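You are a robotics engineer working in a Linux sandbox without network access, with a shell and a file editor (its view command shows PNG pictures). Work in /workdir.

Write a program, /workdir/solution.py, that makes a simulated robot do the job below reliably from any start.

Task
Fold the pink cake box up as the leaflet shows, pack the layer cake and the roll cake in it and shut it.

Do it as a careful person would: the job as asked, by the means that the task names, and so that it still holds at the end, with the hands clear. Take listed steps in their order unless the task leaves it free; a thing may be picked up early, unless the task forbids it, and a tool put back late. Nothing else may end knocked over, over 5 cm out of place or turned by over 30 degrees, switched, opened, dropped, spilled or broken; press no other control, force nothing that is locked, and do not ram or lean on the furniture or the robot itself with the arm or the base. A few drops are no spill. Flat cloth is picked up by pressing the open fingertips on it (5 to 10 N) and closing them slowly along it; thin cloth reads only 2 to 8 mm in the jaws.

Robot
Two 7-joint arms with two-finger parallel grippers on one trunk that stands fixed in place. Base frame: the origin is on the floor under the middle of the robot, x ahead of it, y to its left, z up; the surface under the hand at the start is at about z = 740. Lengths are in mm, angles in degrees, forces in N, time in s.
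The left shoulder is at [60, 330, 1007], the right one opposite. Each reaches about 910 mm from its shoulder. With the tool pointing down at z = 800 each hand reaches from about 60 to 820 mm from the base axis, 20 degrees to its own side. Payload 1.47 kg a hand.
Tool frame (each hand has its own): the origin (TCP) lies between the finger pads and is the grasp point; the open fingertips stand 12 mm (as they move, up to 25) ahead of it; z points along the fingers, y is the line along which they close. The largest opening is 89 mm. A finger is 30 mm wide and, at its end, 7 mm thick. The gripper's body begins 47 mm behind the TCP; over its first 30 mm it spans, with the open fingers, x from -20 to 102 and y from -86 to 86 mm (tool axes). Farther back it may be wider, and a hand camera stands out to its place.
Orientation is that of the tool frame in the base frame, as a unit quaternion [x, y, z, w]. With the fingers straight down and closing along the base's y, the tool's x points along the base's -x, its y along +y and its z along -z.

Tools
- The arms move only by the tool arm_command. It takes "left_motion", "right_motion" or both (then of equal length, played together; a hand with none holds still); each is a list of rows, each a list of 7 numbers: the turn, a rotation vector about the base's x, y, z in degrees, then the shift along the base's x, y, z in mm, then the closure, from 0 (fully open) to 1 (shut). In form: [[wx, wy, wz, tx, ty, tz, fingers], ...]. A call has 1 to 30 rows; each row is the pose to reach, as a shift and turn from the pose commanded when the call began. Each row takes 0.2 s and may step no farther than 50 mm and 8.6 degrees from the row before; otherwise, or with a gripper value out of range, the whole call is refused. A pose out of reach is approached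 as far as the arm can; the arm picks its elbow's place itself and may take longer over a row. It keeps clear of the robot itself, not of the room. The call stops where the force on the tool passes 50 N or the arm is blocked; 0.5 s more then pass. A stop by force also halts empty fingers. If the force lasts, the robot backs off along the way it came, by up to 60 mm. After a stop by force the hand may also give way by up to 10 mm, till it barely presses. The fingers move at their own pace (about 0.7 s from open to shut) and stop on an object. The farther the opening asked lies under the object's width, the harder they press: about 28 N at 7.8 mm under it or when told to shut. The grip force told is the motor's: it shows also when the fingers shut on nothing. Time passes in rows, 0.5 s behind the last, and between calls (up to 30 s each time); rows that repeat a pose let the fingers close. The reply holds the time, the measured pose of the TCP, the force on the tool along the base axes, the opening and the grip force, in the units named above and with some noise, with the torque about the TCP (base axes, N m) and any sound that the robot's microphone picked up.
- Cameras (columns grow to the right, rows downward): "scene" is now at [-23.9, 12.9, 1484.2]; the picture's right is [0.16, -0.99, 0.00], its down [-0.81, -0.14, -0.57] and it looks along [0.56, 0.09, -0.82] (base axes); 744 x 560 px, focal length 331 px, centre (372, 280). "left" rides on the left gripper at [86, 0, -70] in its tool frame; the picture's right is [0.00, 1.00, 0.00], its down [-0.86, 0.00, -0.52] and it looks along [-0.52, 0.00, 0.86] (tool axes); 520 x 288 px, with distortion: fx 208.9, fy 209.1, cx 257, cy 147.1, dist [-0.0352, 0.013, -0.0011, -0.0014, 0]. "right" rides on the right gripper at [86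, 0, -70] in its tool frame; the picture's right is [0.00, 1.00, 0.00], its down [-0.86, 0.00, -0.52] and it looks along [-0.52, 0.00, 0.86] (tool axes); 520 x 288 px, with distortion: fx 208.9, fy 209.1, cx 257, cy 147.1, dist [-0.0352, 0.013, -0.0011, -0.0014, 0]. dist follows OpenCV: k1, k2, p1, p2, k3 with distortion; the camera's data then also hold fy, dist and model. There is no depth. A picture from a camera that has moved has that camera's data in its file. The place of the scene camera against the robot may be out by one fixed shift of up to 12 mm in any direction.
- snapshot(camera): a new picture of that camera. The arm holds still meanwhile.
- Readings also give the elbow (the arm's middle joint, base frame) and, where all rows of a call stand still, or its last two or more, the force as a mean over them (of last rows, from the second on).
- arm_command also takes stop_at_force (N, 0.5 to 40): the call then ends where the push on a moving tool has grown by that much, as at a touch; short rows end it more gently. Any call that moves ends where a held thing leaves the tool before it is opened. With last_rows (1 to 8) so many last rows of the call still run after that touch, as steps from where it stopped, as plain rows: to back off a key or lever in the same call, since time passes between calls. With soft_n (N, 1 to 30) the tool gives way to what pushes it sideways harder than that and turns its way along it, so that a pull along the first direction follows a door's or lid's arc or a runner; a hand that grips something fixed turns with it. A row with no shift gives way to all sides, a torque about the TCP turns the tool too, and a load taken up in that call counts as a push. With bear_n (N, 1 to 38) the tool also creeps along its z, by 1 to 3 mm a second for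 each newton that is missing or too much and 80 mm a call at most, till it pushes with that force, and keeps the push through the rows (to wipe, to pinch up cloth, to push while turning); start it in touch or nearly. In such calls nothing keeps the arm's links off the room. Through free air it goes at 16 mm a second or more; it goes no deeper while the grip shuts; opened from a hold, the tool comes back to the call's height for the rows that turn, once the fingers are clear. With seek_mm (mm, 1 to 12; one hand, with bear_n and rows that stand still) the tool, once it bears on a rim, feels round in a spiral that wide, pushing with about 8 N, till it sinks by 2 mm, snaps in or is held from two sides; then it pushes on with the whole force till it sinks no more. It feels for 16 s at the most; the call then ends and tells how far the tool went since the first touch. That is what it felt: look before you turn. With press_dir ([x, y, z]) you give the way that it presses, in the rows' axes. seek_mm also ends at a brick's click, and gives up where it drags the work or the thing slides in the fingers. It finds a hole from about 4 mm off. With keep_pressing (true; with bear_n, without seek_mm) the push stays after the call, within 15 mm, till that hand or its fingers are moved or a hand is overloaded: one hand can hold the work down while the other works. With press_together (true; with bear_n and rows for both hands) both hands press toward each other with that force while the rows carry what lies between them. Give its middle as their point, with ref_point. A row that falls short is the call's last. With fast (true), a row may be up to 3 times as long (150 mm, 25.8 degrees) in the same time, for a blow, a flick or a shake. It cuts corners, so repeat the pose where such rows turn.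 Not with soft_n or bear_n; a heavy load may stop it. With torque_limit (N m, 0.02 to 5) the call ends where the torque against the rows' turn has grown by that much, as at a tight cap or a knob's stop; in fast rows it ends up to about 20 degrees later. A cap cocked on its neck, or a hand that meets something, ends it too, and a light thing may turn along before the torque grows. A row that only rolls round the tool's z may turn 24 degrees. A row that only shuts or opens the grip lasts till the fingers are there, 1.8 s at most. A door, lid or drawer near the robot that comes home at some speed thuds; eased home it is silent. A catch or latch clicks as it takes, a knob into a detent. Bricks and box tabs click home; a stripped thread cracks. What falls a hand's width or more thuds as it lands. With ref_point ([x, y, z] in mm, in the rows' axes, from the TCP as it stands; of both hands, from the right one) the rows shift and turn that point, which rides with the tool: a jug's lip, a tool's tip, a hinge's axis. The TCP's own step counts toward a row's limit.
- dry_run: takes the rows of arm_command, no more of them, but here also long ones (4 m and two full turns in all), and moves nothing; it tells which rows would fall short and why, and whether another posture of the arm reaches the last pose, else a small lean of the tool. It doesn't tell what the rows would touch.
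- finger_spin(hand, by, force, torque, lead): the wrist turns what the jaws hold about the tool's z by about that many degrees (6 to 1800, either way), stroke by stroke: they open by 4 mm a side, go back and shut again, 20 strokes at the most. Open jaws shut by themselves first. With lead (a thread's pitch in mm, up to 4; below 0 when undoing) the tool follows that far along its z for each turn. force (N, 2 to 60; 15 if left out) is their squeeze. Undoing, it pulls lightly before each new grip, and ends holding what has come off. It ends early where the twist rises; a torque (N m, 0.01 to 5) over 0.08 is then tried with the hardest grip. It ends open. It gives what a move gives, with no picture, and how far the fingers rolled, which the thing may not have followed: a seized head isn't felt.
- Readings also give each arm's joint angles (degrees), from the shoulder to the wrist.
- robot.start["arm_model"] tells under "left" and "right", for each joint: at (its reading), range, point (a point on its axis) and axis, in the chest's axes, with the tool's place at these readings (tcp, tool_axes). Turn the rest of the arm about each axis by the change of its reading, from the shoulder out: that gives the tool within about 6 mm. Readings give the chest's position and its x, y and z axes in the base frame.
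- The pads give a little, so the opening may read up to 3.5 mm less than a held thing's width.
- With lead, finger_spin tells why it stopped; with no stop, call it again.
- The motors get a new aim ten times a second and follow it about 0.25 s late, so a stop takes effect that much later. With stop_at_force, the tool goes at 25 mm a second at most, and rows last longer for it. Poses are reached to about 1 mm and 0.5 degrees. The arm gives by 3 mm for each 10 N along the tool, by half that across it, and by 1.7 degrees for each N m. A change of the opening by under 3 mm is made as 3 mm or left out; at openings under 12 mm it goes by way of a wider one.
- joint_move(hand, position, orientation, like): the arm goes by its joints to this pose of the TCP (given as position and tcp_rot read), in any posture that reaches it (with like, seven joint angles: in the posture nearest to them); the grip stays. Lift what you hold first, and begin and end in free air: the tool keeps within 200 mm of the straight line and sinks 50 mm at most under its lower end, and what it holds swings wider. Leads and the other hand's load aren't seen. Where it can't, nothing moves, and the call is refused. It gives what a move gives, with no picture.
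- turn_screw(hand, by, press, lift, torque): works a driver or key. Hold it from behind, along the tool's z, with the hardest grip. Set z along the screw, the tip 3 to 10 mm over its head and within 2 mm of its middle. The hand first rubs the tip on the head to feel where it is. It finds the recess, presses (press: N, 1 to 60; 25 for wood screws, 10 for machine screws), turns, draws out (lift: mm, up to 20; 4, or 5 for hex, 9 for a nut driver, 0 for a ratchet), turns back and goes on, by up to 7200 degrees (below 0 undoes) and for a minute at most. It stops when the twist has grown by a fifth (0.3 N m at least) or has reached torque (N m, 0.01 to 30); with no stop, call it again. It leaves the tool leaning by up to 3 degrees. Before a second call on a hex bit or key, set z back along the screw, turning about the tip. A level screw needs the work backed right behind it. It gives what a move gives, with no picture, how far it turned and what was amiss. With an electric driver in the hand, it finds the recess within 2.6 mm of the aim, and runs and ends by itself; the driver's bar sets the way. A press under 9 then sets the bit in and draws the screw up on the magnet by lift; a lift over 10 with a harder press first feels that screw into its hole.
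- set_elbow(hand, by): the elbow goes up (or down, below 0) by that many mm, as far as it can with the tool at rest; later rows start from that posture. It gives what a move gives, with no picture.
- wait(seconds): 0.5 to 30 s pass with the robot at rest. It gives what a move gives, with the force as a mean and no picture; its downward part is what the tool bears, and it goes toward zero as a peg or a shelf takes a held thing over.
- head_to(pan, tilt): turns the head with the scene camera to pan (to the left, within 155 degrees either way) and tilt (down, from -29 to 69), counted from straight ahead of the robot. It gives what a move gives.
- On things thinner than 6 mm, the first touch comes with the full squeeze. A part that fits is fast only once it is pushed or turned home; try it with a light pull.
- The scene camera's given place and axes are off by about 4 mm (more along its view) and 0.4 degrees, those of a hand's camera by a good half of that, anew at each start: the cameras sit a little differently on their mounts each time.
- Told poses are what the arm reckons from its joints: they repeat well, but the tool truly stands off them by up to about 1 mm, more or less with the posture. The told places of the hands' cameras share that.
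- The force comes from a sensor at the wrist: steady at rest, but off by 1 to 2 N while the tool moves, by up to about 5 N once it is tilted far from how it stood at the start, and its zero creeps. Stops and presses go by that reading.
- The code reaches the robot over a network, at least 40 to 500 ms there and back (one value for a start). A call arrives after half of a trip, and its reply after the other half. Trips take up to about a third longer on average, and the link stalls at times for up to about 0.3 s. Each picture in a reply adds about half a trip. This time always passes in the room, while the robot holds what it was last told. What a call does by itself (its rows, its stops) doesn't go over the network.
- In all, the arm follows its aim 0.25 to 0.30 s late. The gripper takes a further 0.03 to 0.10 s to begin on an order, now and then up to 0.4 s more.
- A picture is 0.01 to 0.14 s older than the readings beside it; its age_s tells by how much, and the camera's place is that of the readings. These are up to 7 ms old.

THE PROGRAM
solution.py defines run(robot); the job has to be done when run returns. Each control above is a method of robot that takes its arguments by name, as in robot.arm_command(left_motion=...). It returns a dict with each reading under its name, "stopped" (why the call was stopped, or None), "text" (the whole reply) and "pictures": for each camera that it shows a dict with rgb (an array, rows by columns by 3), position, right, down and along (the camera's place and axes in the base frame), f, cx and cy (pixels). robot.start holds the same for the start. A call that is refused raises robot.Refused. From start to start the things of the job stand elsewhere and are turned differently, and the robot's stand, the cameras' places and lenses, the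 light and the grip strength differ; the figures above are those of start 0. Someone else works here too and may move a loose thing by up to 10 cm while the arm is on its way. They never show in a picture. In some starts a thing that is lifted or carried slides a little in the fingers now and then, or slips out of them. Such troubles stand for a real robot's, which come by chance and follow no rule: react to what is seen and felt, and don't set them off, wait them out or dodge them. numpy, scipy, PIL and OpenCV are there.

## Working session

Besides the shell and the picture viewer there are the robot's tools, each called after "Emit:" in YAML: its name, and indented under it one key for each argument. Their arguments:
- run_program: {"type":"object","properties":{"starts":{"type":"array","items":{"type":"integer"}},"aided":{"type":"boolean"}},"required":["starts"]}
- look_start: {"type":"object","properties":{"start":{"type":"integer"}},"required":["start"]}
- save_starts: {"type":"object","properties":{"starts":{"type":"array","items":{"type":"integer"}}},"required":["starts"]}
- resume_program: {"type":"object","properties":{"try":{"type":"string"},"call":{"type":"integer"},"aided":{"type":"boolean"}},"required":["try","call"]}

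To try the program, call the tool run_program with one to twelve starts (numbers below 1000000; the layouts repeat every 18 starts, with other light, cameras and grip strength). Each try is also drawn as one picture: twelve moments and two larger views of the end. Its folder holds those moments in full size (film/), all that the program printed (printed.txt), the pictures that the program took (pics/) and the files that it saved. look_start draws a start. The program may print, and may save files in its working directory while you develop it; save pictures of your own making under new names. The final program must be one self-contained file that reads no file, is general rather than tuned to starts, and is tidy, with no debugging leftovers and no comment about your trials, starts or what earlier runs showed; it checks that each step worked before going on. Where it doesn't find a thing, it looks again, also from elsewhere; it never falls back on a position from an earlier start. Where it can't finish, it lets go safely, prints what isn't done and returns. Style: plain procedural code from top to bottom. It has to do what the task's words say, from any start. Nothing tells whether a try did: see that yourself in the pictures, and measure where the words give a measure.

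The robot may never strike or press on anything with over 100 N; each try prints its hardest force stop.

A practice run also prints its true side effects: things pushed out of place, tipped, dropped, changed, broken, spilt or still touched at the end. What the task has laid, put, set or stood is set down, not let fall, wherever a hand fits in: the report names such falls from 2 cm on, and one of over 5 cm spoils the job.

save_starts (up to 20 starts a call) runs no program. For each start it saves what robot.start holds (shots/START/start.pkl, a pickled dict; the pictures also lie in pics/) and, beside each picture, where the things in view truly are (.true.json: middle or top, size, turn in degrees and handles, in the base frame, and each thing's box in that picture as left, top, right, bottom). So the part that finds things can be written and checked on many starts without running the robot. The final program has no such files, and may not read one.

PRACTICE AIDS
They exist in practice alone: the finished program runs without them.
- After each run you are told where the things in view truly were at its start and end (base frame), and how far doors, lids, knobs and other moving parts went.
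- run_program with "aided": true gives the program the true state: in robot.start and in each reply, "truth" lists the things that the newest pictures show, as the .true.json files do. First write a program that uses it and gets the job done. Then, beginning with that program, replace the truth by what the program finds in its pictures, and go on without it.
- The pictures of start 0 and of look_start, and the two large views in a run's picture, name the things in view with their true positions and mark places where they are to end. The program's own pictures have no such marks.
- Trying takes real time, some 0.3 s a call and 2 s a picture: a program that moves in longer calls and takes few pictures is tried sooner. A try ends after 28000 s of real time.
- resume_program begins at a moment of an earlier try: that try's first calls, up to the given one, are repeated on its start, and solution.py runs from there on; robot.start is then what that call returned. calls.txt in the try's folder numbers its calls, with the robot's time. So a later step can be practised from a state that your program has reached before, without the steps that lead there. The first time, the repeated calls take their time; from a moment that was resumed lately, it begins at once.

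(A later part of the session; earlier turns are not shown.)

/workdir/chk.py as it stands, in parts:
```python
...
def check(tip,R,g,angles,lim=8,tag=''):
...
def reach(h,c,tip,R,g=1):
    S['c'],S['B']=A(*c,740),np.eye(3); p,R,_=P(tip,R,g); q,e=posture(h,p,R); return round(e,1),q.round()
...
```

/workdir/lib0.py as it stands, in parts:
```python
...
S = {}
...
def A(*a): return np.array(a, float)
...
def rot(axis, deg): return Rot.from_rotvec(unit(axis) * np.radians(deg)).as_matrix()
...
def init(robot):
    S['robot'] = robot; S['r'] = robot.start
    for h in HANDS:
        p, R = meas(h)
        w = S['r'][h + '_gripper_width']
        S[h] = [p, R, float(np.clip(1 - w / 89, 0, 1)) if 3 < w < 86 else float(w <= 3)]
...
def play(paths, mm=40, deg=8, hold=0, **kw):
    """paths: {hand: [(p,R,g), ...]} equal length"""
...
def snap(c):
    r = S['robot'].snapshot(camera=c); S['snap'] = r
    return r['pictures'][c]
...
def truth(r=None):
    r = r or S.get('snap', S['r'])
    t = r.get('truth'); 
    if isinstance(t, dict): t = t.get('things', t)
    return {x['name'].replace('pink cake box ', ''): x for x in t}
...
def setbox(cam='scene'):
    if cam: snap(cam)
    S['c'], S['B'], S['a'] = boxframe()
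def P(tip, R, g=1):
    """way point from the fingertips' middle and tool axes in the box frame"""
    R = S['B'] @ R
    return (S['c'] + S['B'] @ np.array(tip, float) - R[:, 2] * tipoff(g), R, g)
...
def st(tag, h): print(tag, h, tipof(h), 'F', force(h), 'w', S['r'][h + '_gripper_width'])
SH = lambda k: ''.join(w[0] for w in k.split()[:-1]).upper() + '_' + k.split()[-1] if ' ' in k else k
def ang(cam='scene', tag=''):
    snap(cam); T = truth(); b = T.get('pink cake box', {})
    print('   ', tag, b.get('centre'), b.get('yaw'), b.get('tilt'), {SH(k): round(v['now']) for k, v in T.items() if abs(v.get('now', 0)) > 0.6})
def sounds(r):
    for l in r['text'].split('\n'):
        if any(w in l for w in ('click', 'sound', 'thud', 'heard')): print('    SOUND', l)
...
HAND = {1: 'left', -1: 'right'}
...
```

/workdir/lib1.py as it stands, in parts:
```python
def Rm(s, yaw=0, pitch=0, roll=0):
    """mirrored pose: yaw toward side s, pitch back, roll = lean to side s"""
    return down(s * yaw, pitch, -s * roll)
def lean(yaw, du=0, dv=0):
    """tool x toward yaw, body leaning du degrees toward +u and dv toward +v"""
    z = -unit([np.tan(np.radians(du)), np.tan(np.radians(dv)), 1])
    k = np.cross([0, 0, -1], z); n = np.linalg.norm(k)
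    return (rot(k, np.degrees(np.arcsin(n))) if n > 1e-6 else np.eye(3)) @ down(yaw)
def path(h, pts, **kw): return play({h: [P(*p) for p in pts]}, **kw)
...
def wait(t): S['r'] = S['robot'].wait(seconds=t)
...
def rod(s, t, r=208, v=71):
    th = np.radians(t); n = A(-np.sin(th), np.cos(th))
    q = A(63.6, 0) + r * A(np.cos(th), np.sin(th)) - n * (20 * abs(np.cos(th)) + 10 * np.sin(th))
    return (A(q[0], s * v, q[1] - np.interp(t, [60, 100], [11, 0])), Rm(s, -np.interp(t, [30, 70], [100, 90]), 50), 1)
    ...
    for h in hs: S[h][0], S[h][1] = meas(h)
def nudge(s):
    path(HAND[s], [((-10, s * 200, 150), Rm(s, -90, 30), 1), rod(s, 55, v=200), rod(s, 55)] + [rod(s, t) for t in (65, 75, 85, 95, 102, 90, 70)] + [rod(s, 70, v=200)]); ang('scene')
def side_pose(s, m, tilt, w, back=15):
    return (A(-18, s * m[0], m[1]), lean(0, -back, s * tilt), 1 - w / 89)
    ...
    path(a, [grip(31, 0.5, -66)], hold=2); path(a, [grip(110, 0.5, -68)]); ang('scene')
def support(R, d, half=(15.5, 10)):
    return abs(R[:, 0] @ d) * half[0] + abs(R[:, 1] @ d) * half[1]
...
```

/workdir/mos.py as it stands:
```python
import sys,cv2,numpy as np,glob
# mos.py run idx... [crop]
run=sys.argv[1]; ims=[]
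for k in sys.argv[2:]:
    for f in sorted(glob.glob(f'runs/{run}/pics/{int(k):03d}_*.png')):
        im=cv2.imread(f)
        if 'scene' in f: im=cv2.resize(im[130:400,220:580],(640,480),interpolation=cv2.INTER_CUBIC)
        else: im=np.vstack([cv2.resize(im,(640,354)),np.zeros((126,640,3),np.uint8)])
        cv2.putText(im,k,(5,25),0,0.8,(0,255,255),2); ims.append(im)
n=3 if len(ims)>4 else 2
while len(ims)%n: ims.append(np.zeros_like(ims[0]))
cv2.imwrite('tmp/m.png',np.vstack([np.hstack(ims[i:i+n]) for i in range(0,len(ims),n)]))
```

View /workdir/runs/026_start1/film.png

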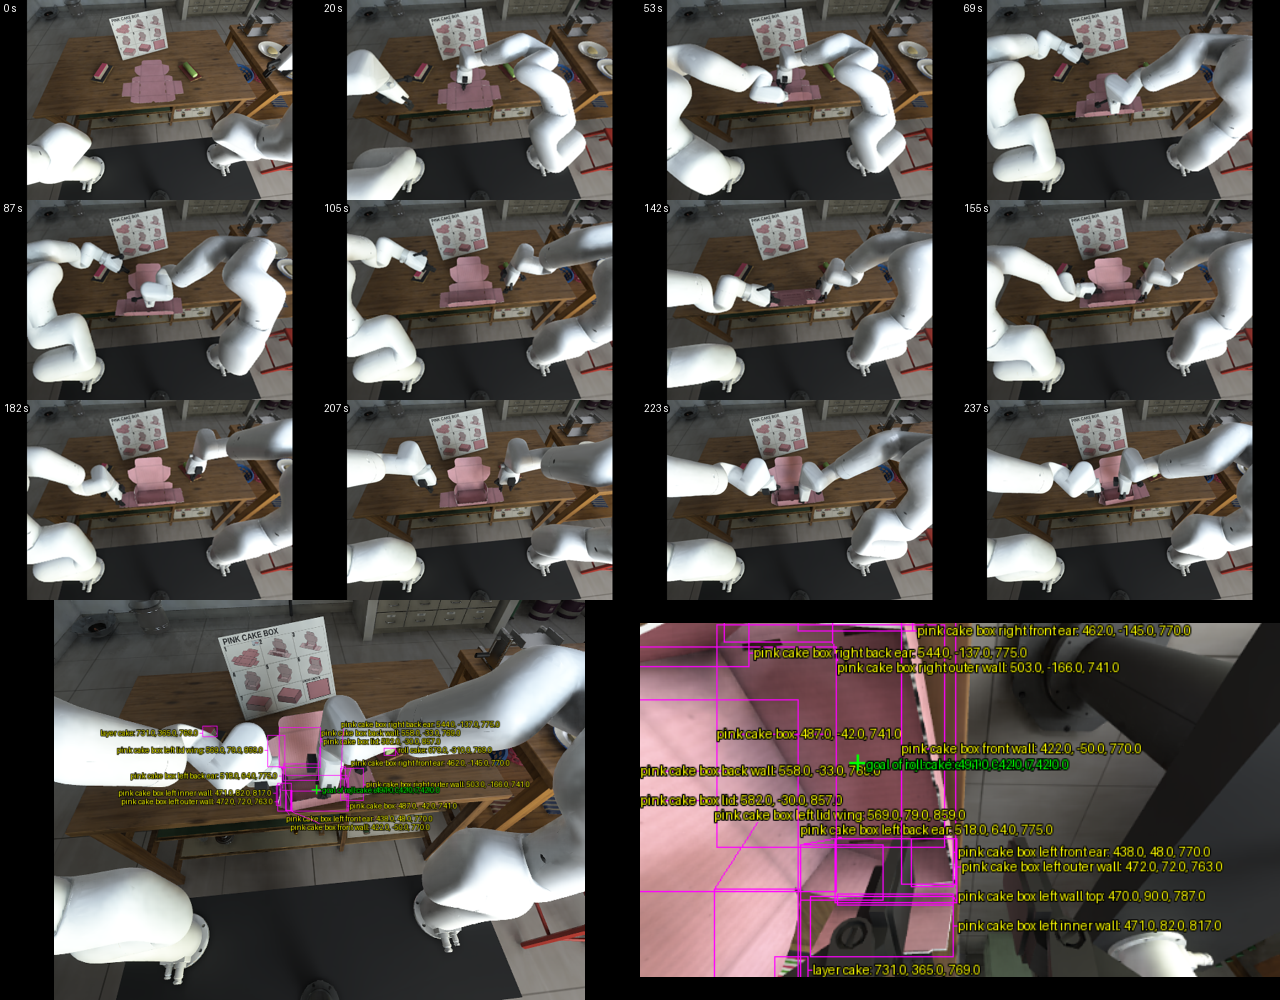

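```bash
cd /workdir && python3 - <<'E'
s=open('lib1.py').read()
a=s.index('def side_pose('); b=s.index('def support(')
s=s[:a]+'''def side_pose(s, Q, lam, w=0):
    """Q: inner corner of the outer fingertip; lam: outward lean; w: opening"""
    m = A(*Q) + w / 2 * A(-np.cos(np.radians(lam)), np.sin(np.radians(lam)))
    R = rot([-s, 0, 0], lam + 1e-9) @ lean(0, -np.interp(lam, [10, 45], [15, 0]))
    return (A(-15, s * m[0], m[1]), R, 1 - w / 89)
def raise_pose(s, al, r, lam):
    c, n = np.cos(np.radians(al)), np.sin(np.radians(al))
    C = A(95.8, 1) + r * A(c, n) + A(n, -c)
    return side_pose(s, C - 7 * A(-np.cos(np.radians(lam)), np.sin(np.radians(lam))), lam)
def side_wall(s):
    a, b = HAND[-s], HAND[s]
    def grip(h, g, u=-63.6, roll=0):
        return (A(u, -s * 55, h), rot([s, 0, 0], roll + 1e-9) @ lean(-s * 90, 0, -s * 8), g)
    path(a, [grip(110, 0.45, -74), grip(30, 0.45, -74)])
    path(a, [grip(30, 0.7, -67), grip(31, 1)], hold=3); st('pinch', a)
    path(b, [side_pose(s, (260, 110), 45), side_pose(s, (240, 10), 45)])
    path(a, [grip(52, 1, roll=7)], mm=10, deg=3, hold=1); ang('scene')
    path(b, [side_pose(s, (203, 10), 45), raise_pose(s, 15, 104, 50)], mm=15)
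    path(a, [grip(30.5, 1)], mm=10, deg=3)
    path(b, [raise_pose(s, *p) for p in ((30, 104, 55), (45, 102, 62), (55, 80, 70), (65, 54, 70), (78, 50, 70), (90, 48, 70))], mm=15); st('raised', b); ang('scene')
    path(b, [side_pose(s, (97.5, 46), 70, w) for w in (9, 18, 27, 36, 36)]); st('opened', b); ang('scene')
    path(b, [side_pose(s, (97.5, 48), lam, 36) for lam in range(65, -1, -5)]); st('over', b); ang(b)
    path(b, [side_pose(s, (97.5, 24), 0, 36)], mm=8); st('down', b); ang(b)
    path(b, [side_pose(s, (97.5, 20), 0, w) for w in (30, 24, 18, 14)], hold=1); st('near', b); ang(b)
    sounds(path(b, [side_pose(s, (93.5, 20), 0, 0)], hold=5)); st('shut', b); ang(b)
    sounds(path(b, [side_pose(s, (105, 20), 0, 30)], hold=3)); ang(b)
    path(b, [side_pose(s, (105, 90), 0, 30), side_pose(s, (200, 130), 0, 30)])
    path(a, [grip(31, 0.5, -66)], hold=2); path(a, [grip(110, 0.5, -68)]); ang('scene')
'''+s[b:]
open('lib1.py','w').write(s)
E
cat > tmp/c1.py <<'E'
exec(open('/workdir/chk.py').read())
s=1
W=dict(back=80,front=90,Lbear=88,Lfear=88)
for p in ((15,104,50),(30, 104, 55), (45, 102, 62), (55, 80, 70), (65, 54, 70), (78, 50, 70), (90, 48, 70)):
    q=raise_pose(s,*p); check(*q,dict(W,Louter=p[0]),tag=str(p),lim=5); print('    ',reach('left',(380,0),*q)[1])
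for lam,th in ((70,30),(45,55),(20,80),(0,105)):
    q=side_pose(s,(97.5,48),lam,36); check(*q,dict(W,Louter=90,Ltop=min(th,90),Linner=max(0,th-90)),tag=str(lam),lim=5); print('    ',reach('left',(380,0),*q)[1])
q=side_pose(s,(97.5,20),0,14); check(*q,dict(W,back=90,Louter=90,Ltop=90,Linner=80),lim=5)
E
python3 tmp/c1.py; cat > e14.py <<'E'
def run(robot):
    init(robot); setbox()
    side_wall(1)
E
cat lib0.py model.py lib1.py e14.py > solution.py
```

```text
(15, 104, 50) [-15. 201.  22.] finger-Linner -1
     [ -9.   8.   2. 153.  69.  54. -67.]
(30, 104, 55) [-15. 190.  46.] finger-Linner -1
     [-10.   6.   1. 153.  68.  60. -66.]
(45, 102, 62) [-15. 172.  66.] finger-Linner -0
     [-11.   7.   2. 152.  71.  67. -68.]
(55, 80, 70) [-15. 145.  59.] finger-Linner 0
     [-12.  16.   3. 150.  76.  72. -75.]
(65, 54, 70) [-15. 122.  43.] finger-Louter 0; finger-Ltop 3; finger-Linner 4
     [ -8.  19.   4. 149.  81.  70. -78.]
(78, 50, 70) [-15. 110.  43.] finger-Louter 0
     [ -6.  19.   4. 149.  84.  70. -78.]
(90, 48, 70) [-15.  99.  42.] finger-Lfear 1; finger-Louter 0
     [ -3.  19.   4. 149.  86.  69. -78.]
70 [-15.  91.  65.] finger-Lfear 1; finger-Louter 1; finger-Linner 1
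     [ -1.  14.   3. 151.  86.  70. -74.]
45 [-15.  85.  61.] finger-Lfear 1; finger-Louter 1; finger-Linner -1; cam-Lwing 0
     [ 21.  -1.  -0. 154.  81.  42. -50.]
20 [-15.  81.  54.] finger-Lfear 1; finger-Louter -0; finger-Ltop 4; finger-Linner -1
     [ 47.  -6.  -4. 159.  51.   8.  -4.]
0 [-15.  80.  48.] finger-Lfear 1; finger-Louter 1; finger-Ltop 1; finger-Linner -1
     [ 40.  -3.   2. 153. -29.  20.  67.]
 [-15.  90.  20.] finger-Lfear 1; finger-Lbear 3; finger-Louter 1; finger-Ltop 1; finger-Linner -1; knuckle-Lfear 1; knuckle-Louter -1; knuckle-Ltop -1; knuckle-Linner 3; cam-lid -1; cam-Lwing -1
```

Emit:
resume_program:
  try: "runs/026_start1"
  call: 94
  aided: true

```text
start 1: the program ran to its end; ended at 239 s after 26 calls; force stops 0; side effects: none; picture: runs/027_start1/film.png
truly, at the start (base frame, mm): pink cake box middle [550.0, -13.0, 741.0], turned -92.0 degrees; layer cake middle [731.0, 365.0, 769.0], turned -19.0 degrees; pink cake box inside top [554.0, -13.0, 742.0], turned -92.0 degrees; roll cake middle [679.0, -310.0, 769.0], turned -159.0 degrees
truly, at the end (base frame, mm): pink cake box middle [473.0, 0.0, 741.0], turned -89.0 degrees; layer cake middle [731.0, 365.0, 769.0], turned -19.0 degrees; pink cake box inside top [477.0, 0.0, 742.0], turned -89.0 degrees; roll cake middle [679.0, -310.0, 769.0], turned -159.0 degrees; pink cake box right front ear middle [437.0, -99.0, 770.0], turned to 79.7 degrees (shut 90.0, open 0.0); pink cake box front wall middle [408.0, -1.0, 770.0], turned to 87.1 degrees (shut 90.0, open 0.0); pink cake box left inner wall middle [470.0, 161.0, 775.0], turned to 0.9 degrees (shut 90.0, open 0.0); pink cake box left front ear middle [434.0, 99.0, 770.0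], turned to 77.2 degrees (shut 90.0, open 0.0); pink cake box left lid wing middle [578.0, 111.0, 856.0], turned to 0.1 degrees (shut 90.0, open 0.0); pink cake box left wall top middle [470.0, 154.0, 745.0], turned to 74.6 degrees (shut 90.0, open 0.0); pink cake box right back ear middle [522.0, -101.0, 776.0], turned to 73.8 degrees (shut 90.0, open 0.0); pink cake box left back ear middle [519.0, 102.0, 776.0], turned to 73.1 degrees (shut 90.0, open 0.0); pink cake box right outer wall middle [475.0, -125.0, 741.0], turned to 0.7 degrees (shut 90.0, open 0.0); pink cake box left outer wall middle [471.0, 125.0, 742.0], turned to 1.6 degrees (shut 90.0, open 0.0); pink cake box right wall top middle [475.0, -156.0, 742.0], turned to 1.0 degrees (shut 90.0, open 0.0); pink cake box right lid wing middle [581.0, -108.0, 856.0], turned to 0.1 degrees (shut 90.0, open 0.0)
truly, parts that move: pink cake box right inner wall turns from 90 (shut) to 0 (open) degrees: 0.1 at the start, 0.1 to 0.9 on the way, 0.8 at the end; pink cake box right wall top turns from 90 (shut) to 0 (open) degrees: -0.1 at the start, -0.1 to 1 on the way, 1 at the end; pink cake box right outer wall turns from 90 (shut) to 0 (open) degrees: -0 at the start, -0 to 4.7 on the way, 0.7 at the end; pink cake box right front ear turns from 90 (shut) to 0 (open) degrees: 0 at the start, 0 to 155.2 on the way, 79.7 at the end; pink cake box right back ear turns from 90 (shut) to 0 (open) degrees: -1.1 at the start, -1.1 to 145.9 on the way, 73.8 at the end; pink cake box left lid wing turns from 90 (shut) to 0 (open) degrees: 0.1 at the start, 0.1 to 0.1 on the way, 0.1 at the end; pink cake box right lid wing turns from 90 (shut) to 0 (open) degrees: 0.1 at the start, 0.1 to 0.1 on the way, 0.1 at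 the end; pink cake box back wall turns from 90 (shut) to 0 (open) degrees: 80.7 at the start, 69.1 to 80.7 on the way, 69.4 at the end
pinch right [-64.4 -54.9  31.4] F [0.  0.3 0.4] w 1.9
     [472.0, 4.0, 762.0] -89.0 10 {'RF_ear': 80, 'F_wall': 84, 'RO_wall': 5, 'RB_ear': 74, 'RW_top': 1, 'RI_wall': 1, 'B_wall': 69, 'LF_ear': 77, 'LB_ear': 73}
raised left [-15.1  99.   42.8] F [-0.2  0.5  1. ] w 0.0
     [473.0, -1.0, 741.0] -89.0 0 {'LI_wall': 8, 'LF_ear': 85, 'LO_wall': 6, 'LW_top': 137, 'RF_ear': 80, 'F_wall': 90, 'LB_ear': 86, 'RO_wall': 1, 'RB_ear': 74, 'RW_top': 1, 'B_wall': 69}
opened left [-15.3  91.9  62.6] F [-0.2  0.7  1. ] w 35.5
     [473.0, -1.0, 741.0] -89.0 0 {'LI_wall': 7, 'LF_ear': 84, 'RF_ear': 80, 'F_wall': 90, 'LO_wall': 6, 'LW_top': 137, 'LB_ear': 85, 'RO_wall': 1, 'RB_ear': 74, 'RW_top': 1, 'B_wall': 69}
over left [-15.   80.3  47.6] F [ 0.1 -0.   0.3] w 35.5
     [473.0, 0.0, 741.0] -89.0 0 {'LF_ear': 85, 'RF_ear': 80, 'F_wall': 90, 'LB_ear': 73, 'LO_wall': 2, 'LI_wall': 1, 'LW_top': 75, 'RO_wall': 1, 'RB_ear': 74, 'RW_top': 1, 'B_wall': 69}
down left [-14.9  79.6  23.7] F [-0.1  0.1  0.7] w 35.5
     [473.0, 0.0, 741.0] -89.0 0 {'LF_ear': 87, 'RF_ear': 80, 'F_wall': 90, 'LO_wall': 2, 'LB_ear': 73, 'LI_wall': 1, 'LW_top': 75, 'RO_wall': 1, 'RB_ear': 74, 'B_wall': 69, 'RW_top': 1}
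near left [-15.1  90.4  19.4] F [ 0.2 -0.2  0.5] w 13.6
     [473.0, 0.0, 741.0] -89.0 0 {'LF_ear': 87, 'RF_ear': 80, 'LO_wall': 2, 'F_wall': 90, 'LB_ear': 73, 'LI_wall': 1, 'LW_top': 75, 'RO_wall': 1, 'RB_ear': 74, 'RW_top': 1, 'B_wall': 69}
shut left [-15.2  92.7  19.7] F [-0.1 -1.8  1.4] w 1.9
     [473.0, 0.0, 741.0] -89.0 0 {'LF_ear': 90, 'RF_ear': 80, 'LO_wall': 2, 'F_wall': 90, 'LB_ear': 73, 'LI_wall': 1, 'LW_top': 75, 'RO_wall': 1, 'RB_ear': 74, 'RW_top': 1, 'B_wall': 69}
     [473.0, 0.0, 741.0] -89.0 0 {'LF_ear': 79, 'RF_ear': 80, 'LO_wall': 2, 'F_wall': 90, 'LB_ear': 73, 'LI_wall': 1, 'LW_top': 75, 'RO_wall': 1, 'RB_ear': 74, 'RW_top': 1, 'B_wall': 69}
     [473.0, 0.0, 741.0] -89.0 0 {'RF_ear': 80, 'F_wall': 87, 'LI_wall': 1, 'LF_ear': 77, 'LW_top': 75, 'RB_ear': 74, 'LB_ear': 73, 'RO_wall': 1, 'LO_wall': 2, 'RW_top': 1, 'B_wall': 69}
```

```bash
cd /workdir && tail -28 runs/027_start1/calls.txt | head -12 | tr '\n' ';'; cat >> lib0.py <<'E'
def an(tag, *keys, cam='scene'):
    snap(cam); T = truth(); b = T.get('pink cake box', {})
    D = {SH(k): round(v['now']) for k, v in T.items() if 'now' in v}
    print('  ', tag, b.get('centre'), b.get('yaw'), b.get('tilt'), ' '.join('%s=%s' % (k, D[k]) for k in sorted(D) if any(k.startswith(q) for q in keys)))
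E
cat > e14.py <<'E'
def run(robot):
    init(robot); S['c'] = A(474, 0, 740); S['a'] = 1; S['B'] = rot([0,0,1], 1); s = 1
    a, b = HAND[-s], HAND[s]; S[a][2] = 1
    def grip(h, g, u=-63.6, roll=0):
        return (A(u, -s * 55, h), rot([s, 0, 0], roll + 1e-9) @ lean(-s * 90, 0, -s * 8), g)
    K = ('LO', 'LW', 'LI', 'LB', 'LF')
    path(b, [side_pose(s, (203, 10), 45)], mm=15); an('in', *K); st('', b)
    path(b, [raise_pose(s, 15, 104, 50)], mm=15); an('15', *K); st('', b)
    path(a, [grip(30.5, 1)], mm=10, deg=3); an('low', *K); st('', b)
    for p in ((22, 104, 52), (30, 104, 55), (38, 104, 58), (45, 102, 62), (55, 80, 70)):
        path(b, [raise_pose(s, *p)], mm=15); an(str(p), *K); st('', b)
E
cat lib0.py model.py lib1.py e14.py > solution.py
```

```text
93 207.0 s arm_command;94 207.1 s snapshot;95 207.3 s snapshot;96 210.9 s arm_command;97 212.6 s arm_command;98 215.1 s arm_command;99 216.5 s arm_command;100 216.6 s snapshot;101 218.2 s arm_command;102 219.6 s arm_command;103 222.2 s arm_command;104 222.3 s snapshot;
```

Emit:
resume_program:
  try: "runs/027_start1"
  call: 100
  aided: true

```text
start 1: the program ran to its end; ended at 226 s after 16 calls; force stops 0; side effects: cake box front is still touched; cake box left inner is still touched; picture: runs/028_start1/film.png
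truly, at the start (base frame, mm): pink cake box middle [550.0, -13.0, 741.0], turned -92.0 degrees; layer cake middle [731.0, 365.0, 769.0], turned -19.0 degrees; pink cake box inside top [554.0, -13.0, 742.0], turned -92.0 degrees; roll cake middle [679.0, -310.0, 769.0], turned -159.0 degrees
truly, at the end (base frame, mm): pink cake box middle [475.0, 0.0, 742.0], turned -89.0 degrees; layer cake middle [731.0, 365.0, 769.0], turned -19.0 degrees; pink cake box inside top [479.0, 0.0, 743.0], turned -89.0 degrees; roll cake middle [679.0, -310.0, 769.0], turned -159.0 degrees; pink cake box left inner wall middle [473.0, 147.0, 786.0], turned to 12.6 degrees (shut 90.0, open 0.0); pink cake box right front ear middle [440.0, -99.0, 769.0], turned to 79.7 degrees (shut 90.0, open 0.0); pink cake box left wall top middle [473.0, 153.0, 756.0], turned to 76.9 degrees (shut 90.0, open 0.0); pink cake box front wall middle [411.0, -1.0, 770.0], turned to 89.7 degrees (shut 90.0, open 0.0); pink cake box left outer wall middle [473.0, 124.0, 748.0], turned to 11.0 degrees (shut 90.0, open 0.0); pink cake box left front ear middle [437.0, 98.0, 770.0], turned to 78.8 degrees (shut 90.0, open 0.0); pink cake box left back ear middle [521.0, 102.0, 777.0], turned to 73.0 degrees (shut 90.0, open 0.0); pink cake box right outer wall middle [476.0, -125.0, 741.0], turned to 0.8 degrees (shut 90.0, open 0.0); pink cake box right back ear middle [524.0, -101.0, 776.0], turned to 73.8 degrees (shut 90.0, open 0.0); pink cake box right wall top middle [477.0, -156.0, 742.0], turned to 1.0 degrees (shut 90.0, open 0.0); pink cake box left lid wing middle [580.0, 110.0, 857.0], turned to 0.1 degrees (shut 90.0, open 0.0); pink cake box back wall middle [548.0, 1.0, 769.0], turned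 to 69.3 degrees (shut 90.0, open 0.0)
truly, parts that move: pink cake box left inner wall turns from 90 (shut) to 0 (open) degrees: 0.1 at the start, 0.1 to 14 on the way, 12.6 at the end; pink cake box right front ear turns from 90 (shut) to 0 (open) degrees: 79.9 at the start, 79.7 to 79.9 on the way, 79.7 at the end; pink cake box left wall top turns from 90 (shut) to 0 (open) degrees: -0.1 at the start, -0.1 to 76.9 on the way, 76.9 at the end; pink cake box right inner wall turns from 90 (shut) to 0 (open) degrees: 0.1 at the start, 0.1 to 0.9 on the way, 0.8 at the end; pink cake box left lid wing turns from 90 (shut) to 0 (open) degrees: 0.1 at the start, 0.1 to 0.1 on the way, 0.1 at the end; pink cake box right wall top turns from 90 (shut) to 0 (open) degrees: -0.1 at the start, -0.1 to 1 on the way, 1 at the end; pink cake box left front ear turns from 90 (shut) to 0 (open) degrees: 77.1 at the start, 76.9 to 78.8 on the way, 78.8 at the end; pink cake box left outer wall turns from 90 (shut) to 0 (open) degrees: 0 at the start, 0 to 17.3 on the way, 11 at the end
   in [472.0, 4.0, 762.0] -89.0 10 LB_ear=73 LF_ear=77 LI_wall=0 LO_wall=0 LW_top=0
 left [-15.  203.    9.9] F [0.  0.  0.7] w 0.0
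   15 [472.0, 4.0, 762.0] -89.0 10 LB_ear=73 LF_ear=77 LI_wall=0 LO_wall=1 LW_top=0
 left [-14.6 201.5  22. ] F [-0.  -0.3  0.3] w 0.0
   low [475.0, 1.0, 742.0] -89.0 1 LB_ear=73 LF_ear=77 LI_wall=9 LO_wall=10 LW_top=10
 left [-14.7 201.5  22. ] F [-0.1  0.  -0.1] w 0.0
   (22, 104, 52) [475.0, 1.0, 742.0] -89.0 1 LB_ear=73 LF_ear=77 LI_wall=12 LO_wall=13 LW_top=13
 left [-15.1 196.5  33.9] F [ 0.2  0.1 -0.4] w 0.0
   (30, 104, 55) [475.0, 1.0, 743.0] -89.0 1 LB_ear=73 LF_ear=78 LI_wall=14 LO_wall=16 LW_top=18
 left [-14.6 190.3  46.2] F [-0.1  0.2 -0.5] w 0.0
   (38, 104, 58) [475.0, 1.0, 743.0] -89.0 1 LB_ear=73 LF_ear=78 LI_wall=14 LO_wall=17 LW_top=29
 left [-14.4 182.2  58.3] F [-0.2  0.3 -0.3] w 0.0
   (45, 102, 62) [476.0, 1.0, 742.0] -89.0 1 LB_ear=73 LF_ear=79 LI_wall=14 LO_wall=17 LW_top=40
 left [-14.7 171.5  66.4] F [ 0.   0.7 -0.3] w 0.0
   (55, 80, 70) [475.0, 0.0, 742.0] -89.0 0 LB_ear=73 LF_ear=79 LI_wall=13 LO_wall=11 LW_top=77
 left [-14.7 145.5  59.7] F [-0.5  0.9  1.3] w 0.0
```

```bash
cd /workdir && python3 - <<'E'
s=open('lib1.py').read()
a=s.index('def raise_pose('); b=s.index('def support(')
s=s[:a]+'''def tipped(v, h, ro):
    c, n = np.cos(np.radians(ro)), np.sin(np.radians(ro))
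    return A(-95.8 + (v + 95.8) * c - h * n, (v + 95.8) * n + h * c)
def lift_pose(s, v, h, ro, lam=70):
    return side_pose(s, tipped(v, h, ro) - 7 * A(-np.cos(np.radians(lam)), np.sin(np.radians(lam))), lam)
def raise_pose(s, al, ro, r=47):
    c, n = np.cos(np.radians(al)), np.sin(np.radians(al))
    return lift_pose(s, 95.8 + r * c + n, 1 + r * n - c, ro)
def side_wall(s):
    a, b = HAND[-s], HAND[s]
    K = ('LO', 'LW', 'LI', 'LB', 'LF', 'B', 'F') if s > 0 else ('RO', 'RW', 'RI', 'RB', 'RF', 'B', 'F')
    def grip(h, g, u=-63.6, ro=0):
        v, h = tipped(-55, h, ro)
        return (A(u, s * v, h), rot([s, 0, 0], ro + 1e-9) @ lean(-s * 90, 0, -s * 8), g)
    path(a, [grip(110, 0.45, -74), grip(30, 0.45, -74)])
    path(a, [grip(30, 0.7, -67), grip(31, 1)], hold=3); st('pinch', a)
    path(b, [side_pose(s, (250, 120), 50), lift_pose(s, 240, -18, 12)])
    path(a, [grip(31.5, 1, ro=12)], mm=10, deg=3, hold=1); an('tipped', *K)
    path(b, [lift_pose(s, v, h, 12) for v, h in ((203, -14), (200, 0), (192, 24), (176, 42), (160, 46), (148, 45))], mm=15); an('flap', *K)
    path(b, [lift_pose(s, v, h, 12) for v, h in ((176, 40), (182, 20), (170, -8), (143, -8))], mm=15); an('under', *K)
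    steps = ((0, 12), (15, 11), (30, 8), (45, 5), (60, 2), (70, 0), (80, 0), (90, 0))
    play({a: [P(*grip(31.5 - (ro == 0), 1, ro=ro)) for al, ro in steps], b: [P(*raise_pose(s, al, ro)) for al, ro in steps]}, mm=6, deg=2); st('raised', b); an('raised', *K)
    path(b, [side_pose(s, (97.5, 46), 70, w) for w in (9, 18, 27, 36, 36)]); st('opened', b); an('opened', *K)
    path(b, [side_pose(s, (97.5, 48), lam, 36) for lam in range(65, -1, -5)]); st('over', b); an('over', *K, cam=b)
    path(b, [side_pose(s, (97.5, 24), 0, 36)], mm=8); st('down', b); an('down', *K, cam=b)
    path(b, [side_pose(s, (97.5, 22), 0, w) for w in (30, 24, 18, 14)], hold=1); st('near', b); an('near', *K, cam=b)
    sounds(path(b, [side_pose(s, (93.5, 22), 0, 0)], hold=5)); st('shut', b); an('shut', *K, cam=b)
    sounds(path(b, [side_pose(s, (105, 22), 0, 30)], hold=3)); an('open', *K, cam=b)
    path(b, [side_pose(s, (105, 90), 0, 30), side_pose(s, (200, 130), 0, 30)])
    path(a, [grip(31, 0.5, -66)], hold=2); path(a, [grip(110, 0.5, -68)]); an('end', *K)
'''+s[b:]
open('lib1.py','w').write(s)
E
cat > e14.py <<'E'
def run(robot):
    init(robot); setbox()
    side_wall(1)
E
cat lib0.py model.py lib1.py e14.py > solution.py
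```

```text
(no output)
```

Emit:
resume_program:
  try: "runs/026_start1"
  call: 94
  aided: true

```text
start 1: the program ran to its end; ended at 243 s after 28 calls; force stops 0; side effects: cake box left inner is still touched; picture: runs/029_start1/film.png
truly, at the start (base frame, mm): pink cake box middle [550.0, -13.0, 741.0], turned -92.0 degrees; layer cake middle [731.0, 365.0, 769.0], turned -19.0 degrees; pink cake box inside top [554.0, -13.0, 742.0], turned -92.0 degrees; roll cake middle [679.0, -310.0, 769.0], turned -159.0 degrees
truly, at the end (base frame, mm): pink cake box middle [473.0, 0.0, 741.0], turned -89.0 degrees; layer cake middle [731.0, 365.0, 769.0], turned -19.0 degrees; pink cake box inside top [477.0, 0.0, 742.0], turned -89.0 degrees; roll cake middle [679.0, -310.0, 769.0], turned -159.0 degrees; pink cake box left inner wall middle [471.0, 106.0, 811.0], turned to 49.1 degrees (shut 90.0, open 0.0); pink cake box left wall top middle [471.0, 129.0, 791.0], turned to 38.2 degrees (shut 90.0, open 0.0); pink cake box left front ear middle [434.0, 95.0, 770.0], turned to 85.6 degrees (shut 90.0, open 0.0); pink cake box left outer wall middle [471.0, 112.0, 765.0], turned to 54.6 degrees (shut 90.0, open 0.0); pink cake box left back ear middle [517.0, 100.0, 775.0], turned to 76.3 degrees (shut 90.0, open 0.0); pink cake box right front ear middle [437.0, -99.0, 770.0], turned to 79.6 degrees (shut 90.0, open 0.0); pink cake box front wall middle [408.0, -1.0, 770.0], turned to 86.6 degrees (shut 90.0, open 0.0); pink cake box left lid wing middle [571.0, 111.0, 858.0], turned to 0.1 degrees (shut 90.0, open 0.0); pink cake box right back ear middle [520.0, -101.0, 775.0], turned to 73.8 degrees (shut 90.0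, open 0.0); pink cake box right outer wall middle [475.0, -125.0, 741.0], turned to 0.5 degrees (shut 90.0, open 0.0); pink cake box lid middle [572.0, 1.0, 856.0], turned to -0.3 degrees (shut 90.0, open 0.0); pink cake box back wall middle [545.0, 1.0, 769.0], turned to 73.0 degrees (shut 90.0, open 0.0)
truly, parts that move: pink cake box left inner wall turns from 90 (shut) to 0 (open) degrees: 0.1 at the start, 0.1 to 83 on the way, 49.1 at the end; pink cake box right front ear turns from 90 (shut) to 0 (open) degrees: 79.9 at the start, 79.6 to 79.9 on the way, 79.6 at the end; pink cake box left wall top turns from 90 (shut) to 0 (open) degrees: -0.1 at the start, -0.1 to 77.7 on the way, 38.2 at the end; pink cake box right inner wall turns from 90 (shut) to 0 (open) degrees: 0.1 at the start, 0.1 to 0.5 on the way, 0.5 at the end; pink cake box left lid wing turns from 90 (shut) to 0 (open) degrees: 0.1 at the start, 0.1 to 0.1 on the way, 0.1 at the end; pink cake box right wall top turns from 90 (shut) to 0 (open) degrees: -0.1 at the start, -0.1 to 1.1 on the way, 0.9 at the end; pink cake box left front ear turns from 90 (shut) to 0 (open) degrees: 77.1 at the start, 77 to 106.1 on the way, 85.6 at the end; pink cake box left outer wall turns from 90 (shut) to 0 (open) degrees: 0 at the start, 0 to 90.8 on the way, 54.6 at the end
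pinch right [-64.1 -55.4  31.4] F [0.  0.4 0.4] w 1.9
   tipped [473.0, -2.0, 762.0] -89.0 12 B_wall=69 F_wall=90 LB_ear=73 LF_ear=77 LI_wall=0 LO_wall=0 LW_top=0
   flap [473.0, -3.0, 761.0] -89.0 12 B_wall=69 F_wall=89 LB_ear=73 LF_ear=78 LI_wall=11 LO_wall=12 LW_top=78
   under [473.0, -2.0, 762.0] -89.0 12 B_wall=69 F_wall=90 LB_ear=73 LF_ear=77 LI_wall=2 LO_wall=2 LW_top=38
raised left [-15.1  99.7  41.1] F [0.2 1.4 0.9] w 0.0
   raised [473.0, 0.0, 741.0] -89.0 0 B_wall=69 F_wall=90 LB_ear=89 LF_ear=90 LI_wall=1 LO_wall=86 LW_top=36
opened left [-15.4  91.4  62.8] F [ 0.   0.7 -0.1] w 36.0
   opened [473.0, 0.0, 742.0] -89.0 0 B_wall=69 F_wall=90 LB_ear=90 LF_ear=90 LI_wall=1 LO_wall=87 LW_top=37
over left [-12.   77.7  56.4] F [ 2.5  4.4 13.1] w 40.3
   over [474.0, -1.0, 741.0] -90.0 0 B_wall=73 F_wall=90 LB_ear=102 LF_ear=106 LI_wall=63 LO_wall=91 LW_top=24
down left [-10.9  80.7  32.3] F [ 2.7  7.9 14.1] w 42.9
   down [473.0, -2.0, 741.0] -90.0 0 B_wall=73 F_wall=90 LB_ear=103 LF_ear=97 LI_wall=57 LO_wall=91 LW_top=30
near left [-10.7  85.5  31.3] F [ 2.5  0.2 14.2] w 35.2
   near [473.0, -2.0, 741.0] -90.0 0 B_wall=73 F_wall=91 LB_ear=98 LF_ear=90 LI_wall=82 LO_wall=89 LW_top=11
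shut left [-11.3  87.5  32.2] F [ 1.9 -1.7 13.7] w 33.9
   shut [473.0, -1.0, 741.0] -90.0 0 B_wall=74 F_wall=91 LB_ear=96 LF_ear=90 LI_wall=83 LO_wall=88 LW_top=11
   open [473.0, 0.0, 741.0] -89.0 0 B_wall=75 F_wall=90 LB_ear=101 LF_ear=90 LI_wall=82 LO_wall=90 LW_top=13
   stopped: stopped in row 3 (left hand): the held thing left the tool; the commanded pose is now the measured one
   end [473.0, 0.0, 741.0] -89.0 0 B_wall=73 F_wall=87 LB_ear=76 LF_ear=86 LI_wall=49 LO_wall=55 LW_top=38
```

```bash
cd /workdir && ls runs/029_start1/pics | grep png | tr '\n' ' '; tail -29 runs/029_start1/calls.txt | tr '\n' ';'; python3 mos.py 029_start1 $(ls runs/029_start1/pics | grep png | cut -c1-3 | tail -7 | head -4)
```

```text
120_scene.png 121_scene.png 126_scene.png 128_scene.png 130_scene.png 132_scene.png 134_scene.png 136_left.png 138_left.png 140_left.png 142_left.png 144_left.png 149_scene.png 94 207.1 s snapshot;95 207.3 s snapshot;96 210.9 s arm_command;97 212.6 s arm_command;98 215.2 s arm_command;99 216.9 s arm_command;100 217.0 s snapshot;101 219.9 s arm_command;102 220.0 s snapshot;103 222.5 s arm_command;104 222.7 s snapshot;105 226.6 s arm_command;106 226.7 s snapshot;107 228.4 s arm_command;108 228.5 s snapshot;109 232.1 s arm_command;110 232.2 s snapshot;111 233.5 s arm_command;112 233.6 s snapshot;113 235.3 s arm_command;114 235.4 s snapshot;115 237.3 s arm_command;116 237.5 s snapshot;117 239.0 s arm_command;118 239.1 s snapshot;119 240.3 s arm_command;120 241.5 s arm_command;121 242.6 s arm_command;122 242.7 s snapshot;
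```

View /workdir/tmp/m.png

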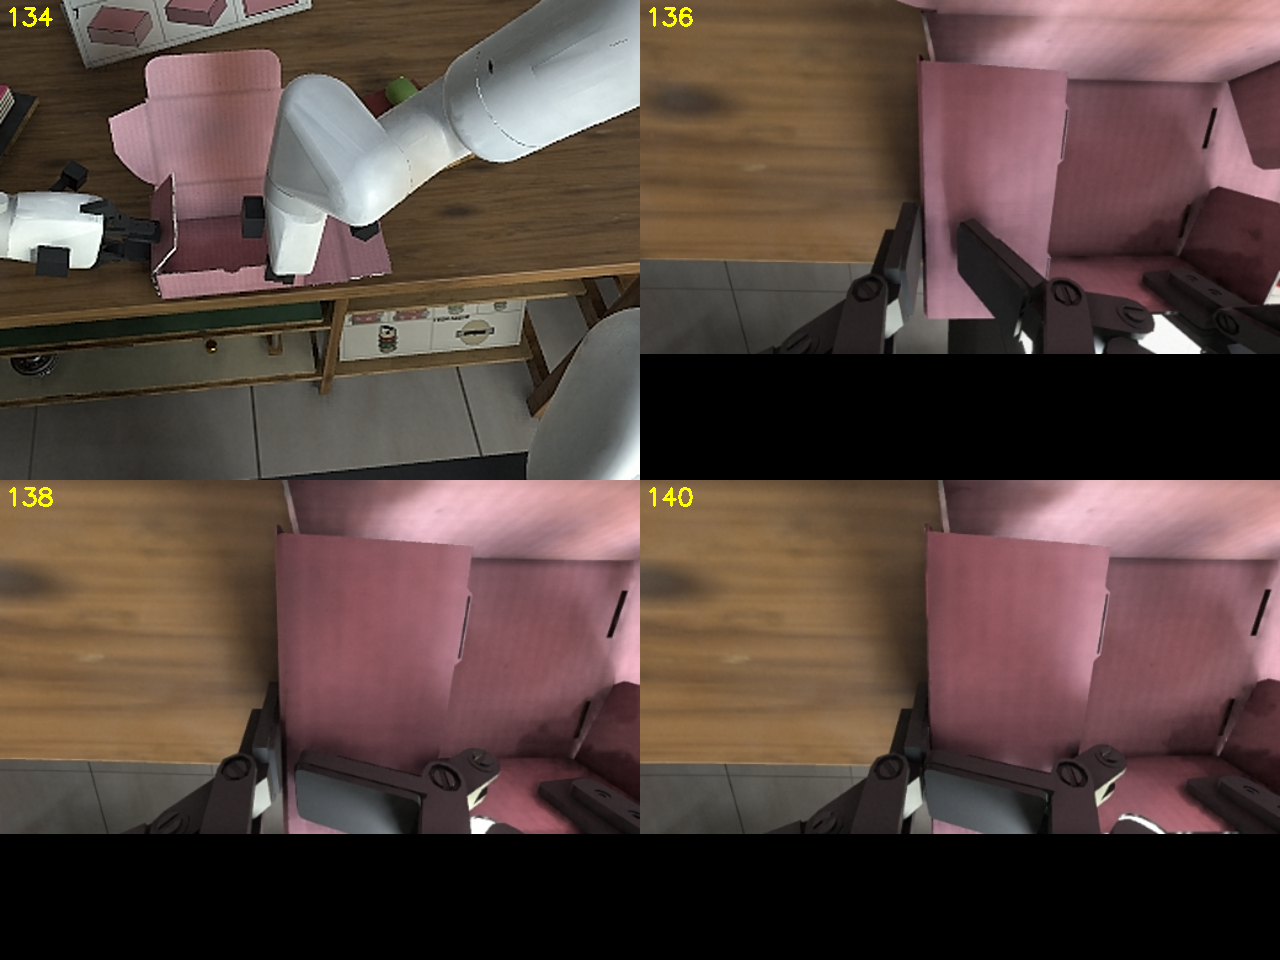

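```bash
cd /workdir && cat > e14.py <<'E'
def run(robot):
    init(robot); S['c'] = A(471, 0, 740); S['a'] = 0; S['B'] = np.eye(3); s = 1; b = 'left'; S[b][2] = 1; S['right'][2] = 0
    for T, top in ((120, 150), (0, 155), (0, 160), (60, 160)):
        path(b, [rod(s, t) for t in range(90, top + 1, 5)][-1 if T == 120 else 0:])
        for i in range(T // 30): wait(30)
        st('back', b); an('held', 'B', 'lid', 'LB', 'T', 'LO')
        path(b, [rod(s, t) for t in (135, 120, 105, 90, 75, 68)]); an('rest %d' % T, 'B', 'lid')
E
cat lib0.py model.py lib1.py e14.py > solution.py
```

```text
(no output)
```

Emit:
resume_program:
  try: "runs/025_start1"
  call: 57
  aided: true

```text
start 1: the program ran to its end; ended at 329 s after 22 calls; force stops 0; side effects: cake box right inner is still touched; picture: runs/030_start1/film.png
truly, at the start (base frame, mm): pink cake box middle [550.0, -13.0, 741.0], turned -92.0 degrees; layer cake middle [731.0, 365.0, 769.0], turned -19.0 degrees; pink cake box inside top [554.0, -13.0, 742.0], turned -92.0 degrees; roll cake middle [679.0, -310.0, 769.0], turned -159.0 degrees
truly, at the end (base frame, mm): pink cake box middle [468.0, 0.0, 741.0], turned -89.0 degrees; layer cake middle [731.0, 365.0, 769.0], turned -19.0 degrees; pink cake box inside top [472.0, 0.0, 742.0], turned -89.0 degrees; roll cake middle [679.0, -310.0, 769.0], turned -159.0 degrees; pink cake box right inner wall middle [472.0, -187.0, 741.0], turned to 0.1 degrees (shut 90.0, open 0.0); pink cake box right wall top middle [471.0, -157.0, 741.0], turned to -0.1 degrees (shut 90.0, open 0.0); pink cake box right outer wall middle [470.0, -125.0, 741.0], turned to -0.0 degrees (shut 90.0, open 0.0); pink cake box right back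 ear middle [537.0, -121.0, 768.0], turned to -1.1 degrees (shut 90.0, open 0.0); pink cake box right front ear middle [405.0, -123.0, 768.0], turned to 0.0 degrees (shut 90.0, open 0.0); pink cake box left lid wing middle [531.0, 110.0, 863.0], turned to 0.1 degrees (shut 90.0, open 0.0); pink cake box tuck flap middle [528.0, 1.0, 949.0], turned to 1.5 degrees (shut 90.0, open 0.0); pink cake box right lid wing middle [536.0, -108.0, 863.0], turned to 0.1 degrees (shut 90.0, open 0.0); pink cake box lid middle [534.0, 1.0, 861.0], turned to 9.2 degrees (shut 90.0, open 0.0); pink cake box left back ear middle [532.0, 123.0, 768.0], turned to -1.1 degrees (shut 90.0, open 0.0); pink cake box back wall middle [534.0, 1.0, 770.0], turned to 84.1 degrees (shut 90.0, open 0.0); pink cake box front wall middle [402.0, -2.0, 770.0], turned to 86.2 degrees (shut 90.0, open 0.0)
truly, parts that move: pink cake box left front ear turns from 90 (shut) to 0 (open) degrees: -0 at the start, -14.2 to 0.2 on the way, 0 at the end; pink cake box left inner wall turns from 90 (shut) to 0 (open) degrees: 0 at the start, 0 to 0 on the way, 0 at the end; pink cake box left wall top turns from 90 (shut) to 0 (open) degrees: 0 at the start, 0 to 0.2 on the way, 0.2 at the end; pink cake box left outer wall turns from 90 (shut) to 0 (open) degrees: 0 at the start, -0.8 to 0.1 on the way, -0 at the end; pink cake box front wall turns from 90 (shut) to 0 (open) degrees: 0 at the start, 0 to 144.8 on the way, 86.2 at the end; pink cake box left back ear turns from 90 (shut) to 0 (open) degrees: 0 at the start, -1.1 to 0.1 on the way, -1.1 at the end; pink cake box back wall turns from 90 (shut) to 0 (open) degrees: -0 at the start, -1.6 to 89.8 on the way, 84.1 at the end; pink cake box lid turns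 from 90 (shut) to 0 (open) degrees: 0 at the start, -0.5 to 20.6 on the way, 9.2 at the end
back left [-105.1   70.7  123.4] F [0.1 0.9 1.1] w 0.0
   held [470.0, 0.0, 743.0] -90.0 1 LO_wall=-1 T_flap=1 lid=10
   rest 120 [470.0, 0.0, 741.0] -90.0 0 B_wall=81 lid=1
back left [-115.3   71.4  108.8] F [-0.4  2.   1.7] w 0.0
   held [470.0, 0.0, 741.0] -89.0 0 LO_wall=0 T_flap=2 lid=14
   rest 0 [470.0, 0.0, 741.0] -89.0 0 B_wall=81 lid=1
back left [-124.6   71.8   93.2] F [1.  1.3 1.2] w 0.0
   held [469.0, 0.0, 741.0] -89.0 0 LO_wall=0 T_flap=2 lid=20
   rest 0 [469.0, 0.0, 741.0] -89.0 0 B_wall=83 lid=7
back left [-125.4   71.3   93.6] F [0.4 0.7 1.3] w 0.0
   held [468.0, 0.0, 741.0] -89.0 0 LO_wall=0 T_flap=2 lid=20
   rest 60 [468.0, 0.0, 741.0] -89.0 0 B_wall=84 lid=9
```

```bash
cd /workdir && python3 - <<'E'
s=open('lib1.py').read()
a=s.index('def nudge('); b=s.index('def side_pose(')
s=s[:a]+'''def nudge(s):
    path(HAND[s], [((0, s * 220, 170), Rm(s, -60, 30), 1), rod(s, 58, v=200), rod(s, 58)] + [rod(s, t) for t in (65, 75, 85, 95, 100, 90, 70)] + [rod(s, 70, v=200), ((0, s * 240, 150), Rm(s, -30, 30), 1)]); an('nudged', 'B')
'''+s[b:]
s=s.replace("hold=3); st('pinch', a)\n    path(b, [side_pose","hold=3); st('pinch', a)\n    if first: nudge(s)\n    path(b, [side_pose").replace("def side_wall(s):","def side_wall(s, first=True):")
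open('lib1.py','w').write(s)
E
cat > e14.py <<'E'
def run(robot):
    init(robot); setbox()
    side_wall(1)
E
cat lib0.py model.py lib1.py e14.py > solution.py
```

```text
(no output)
```

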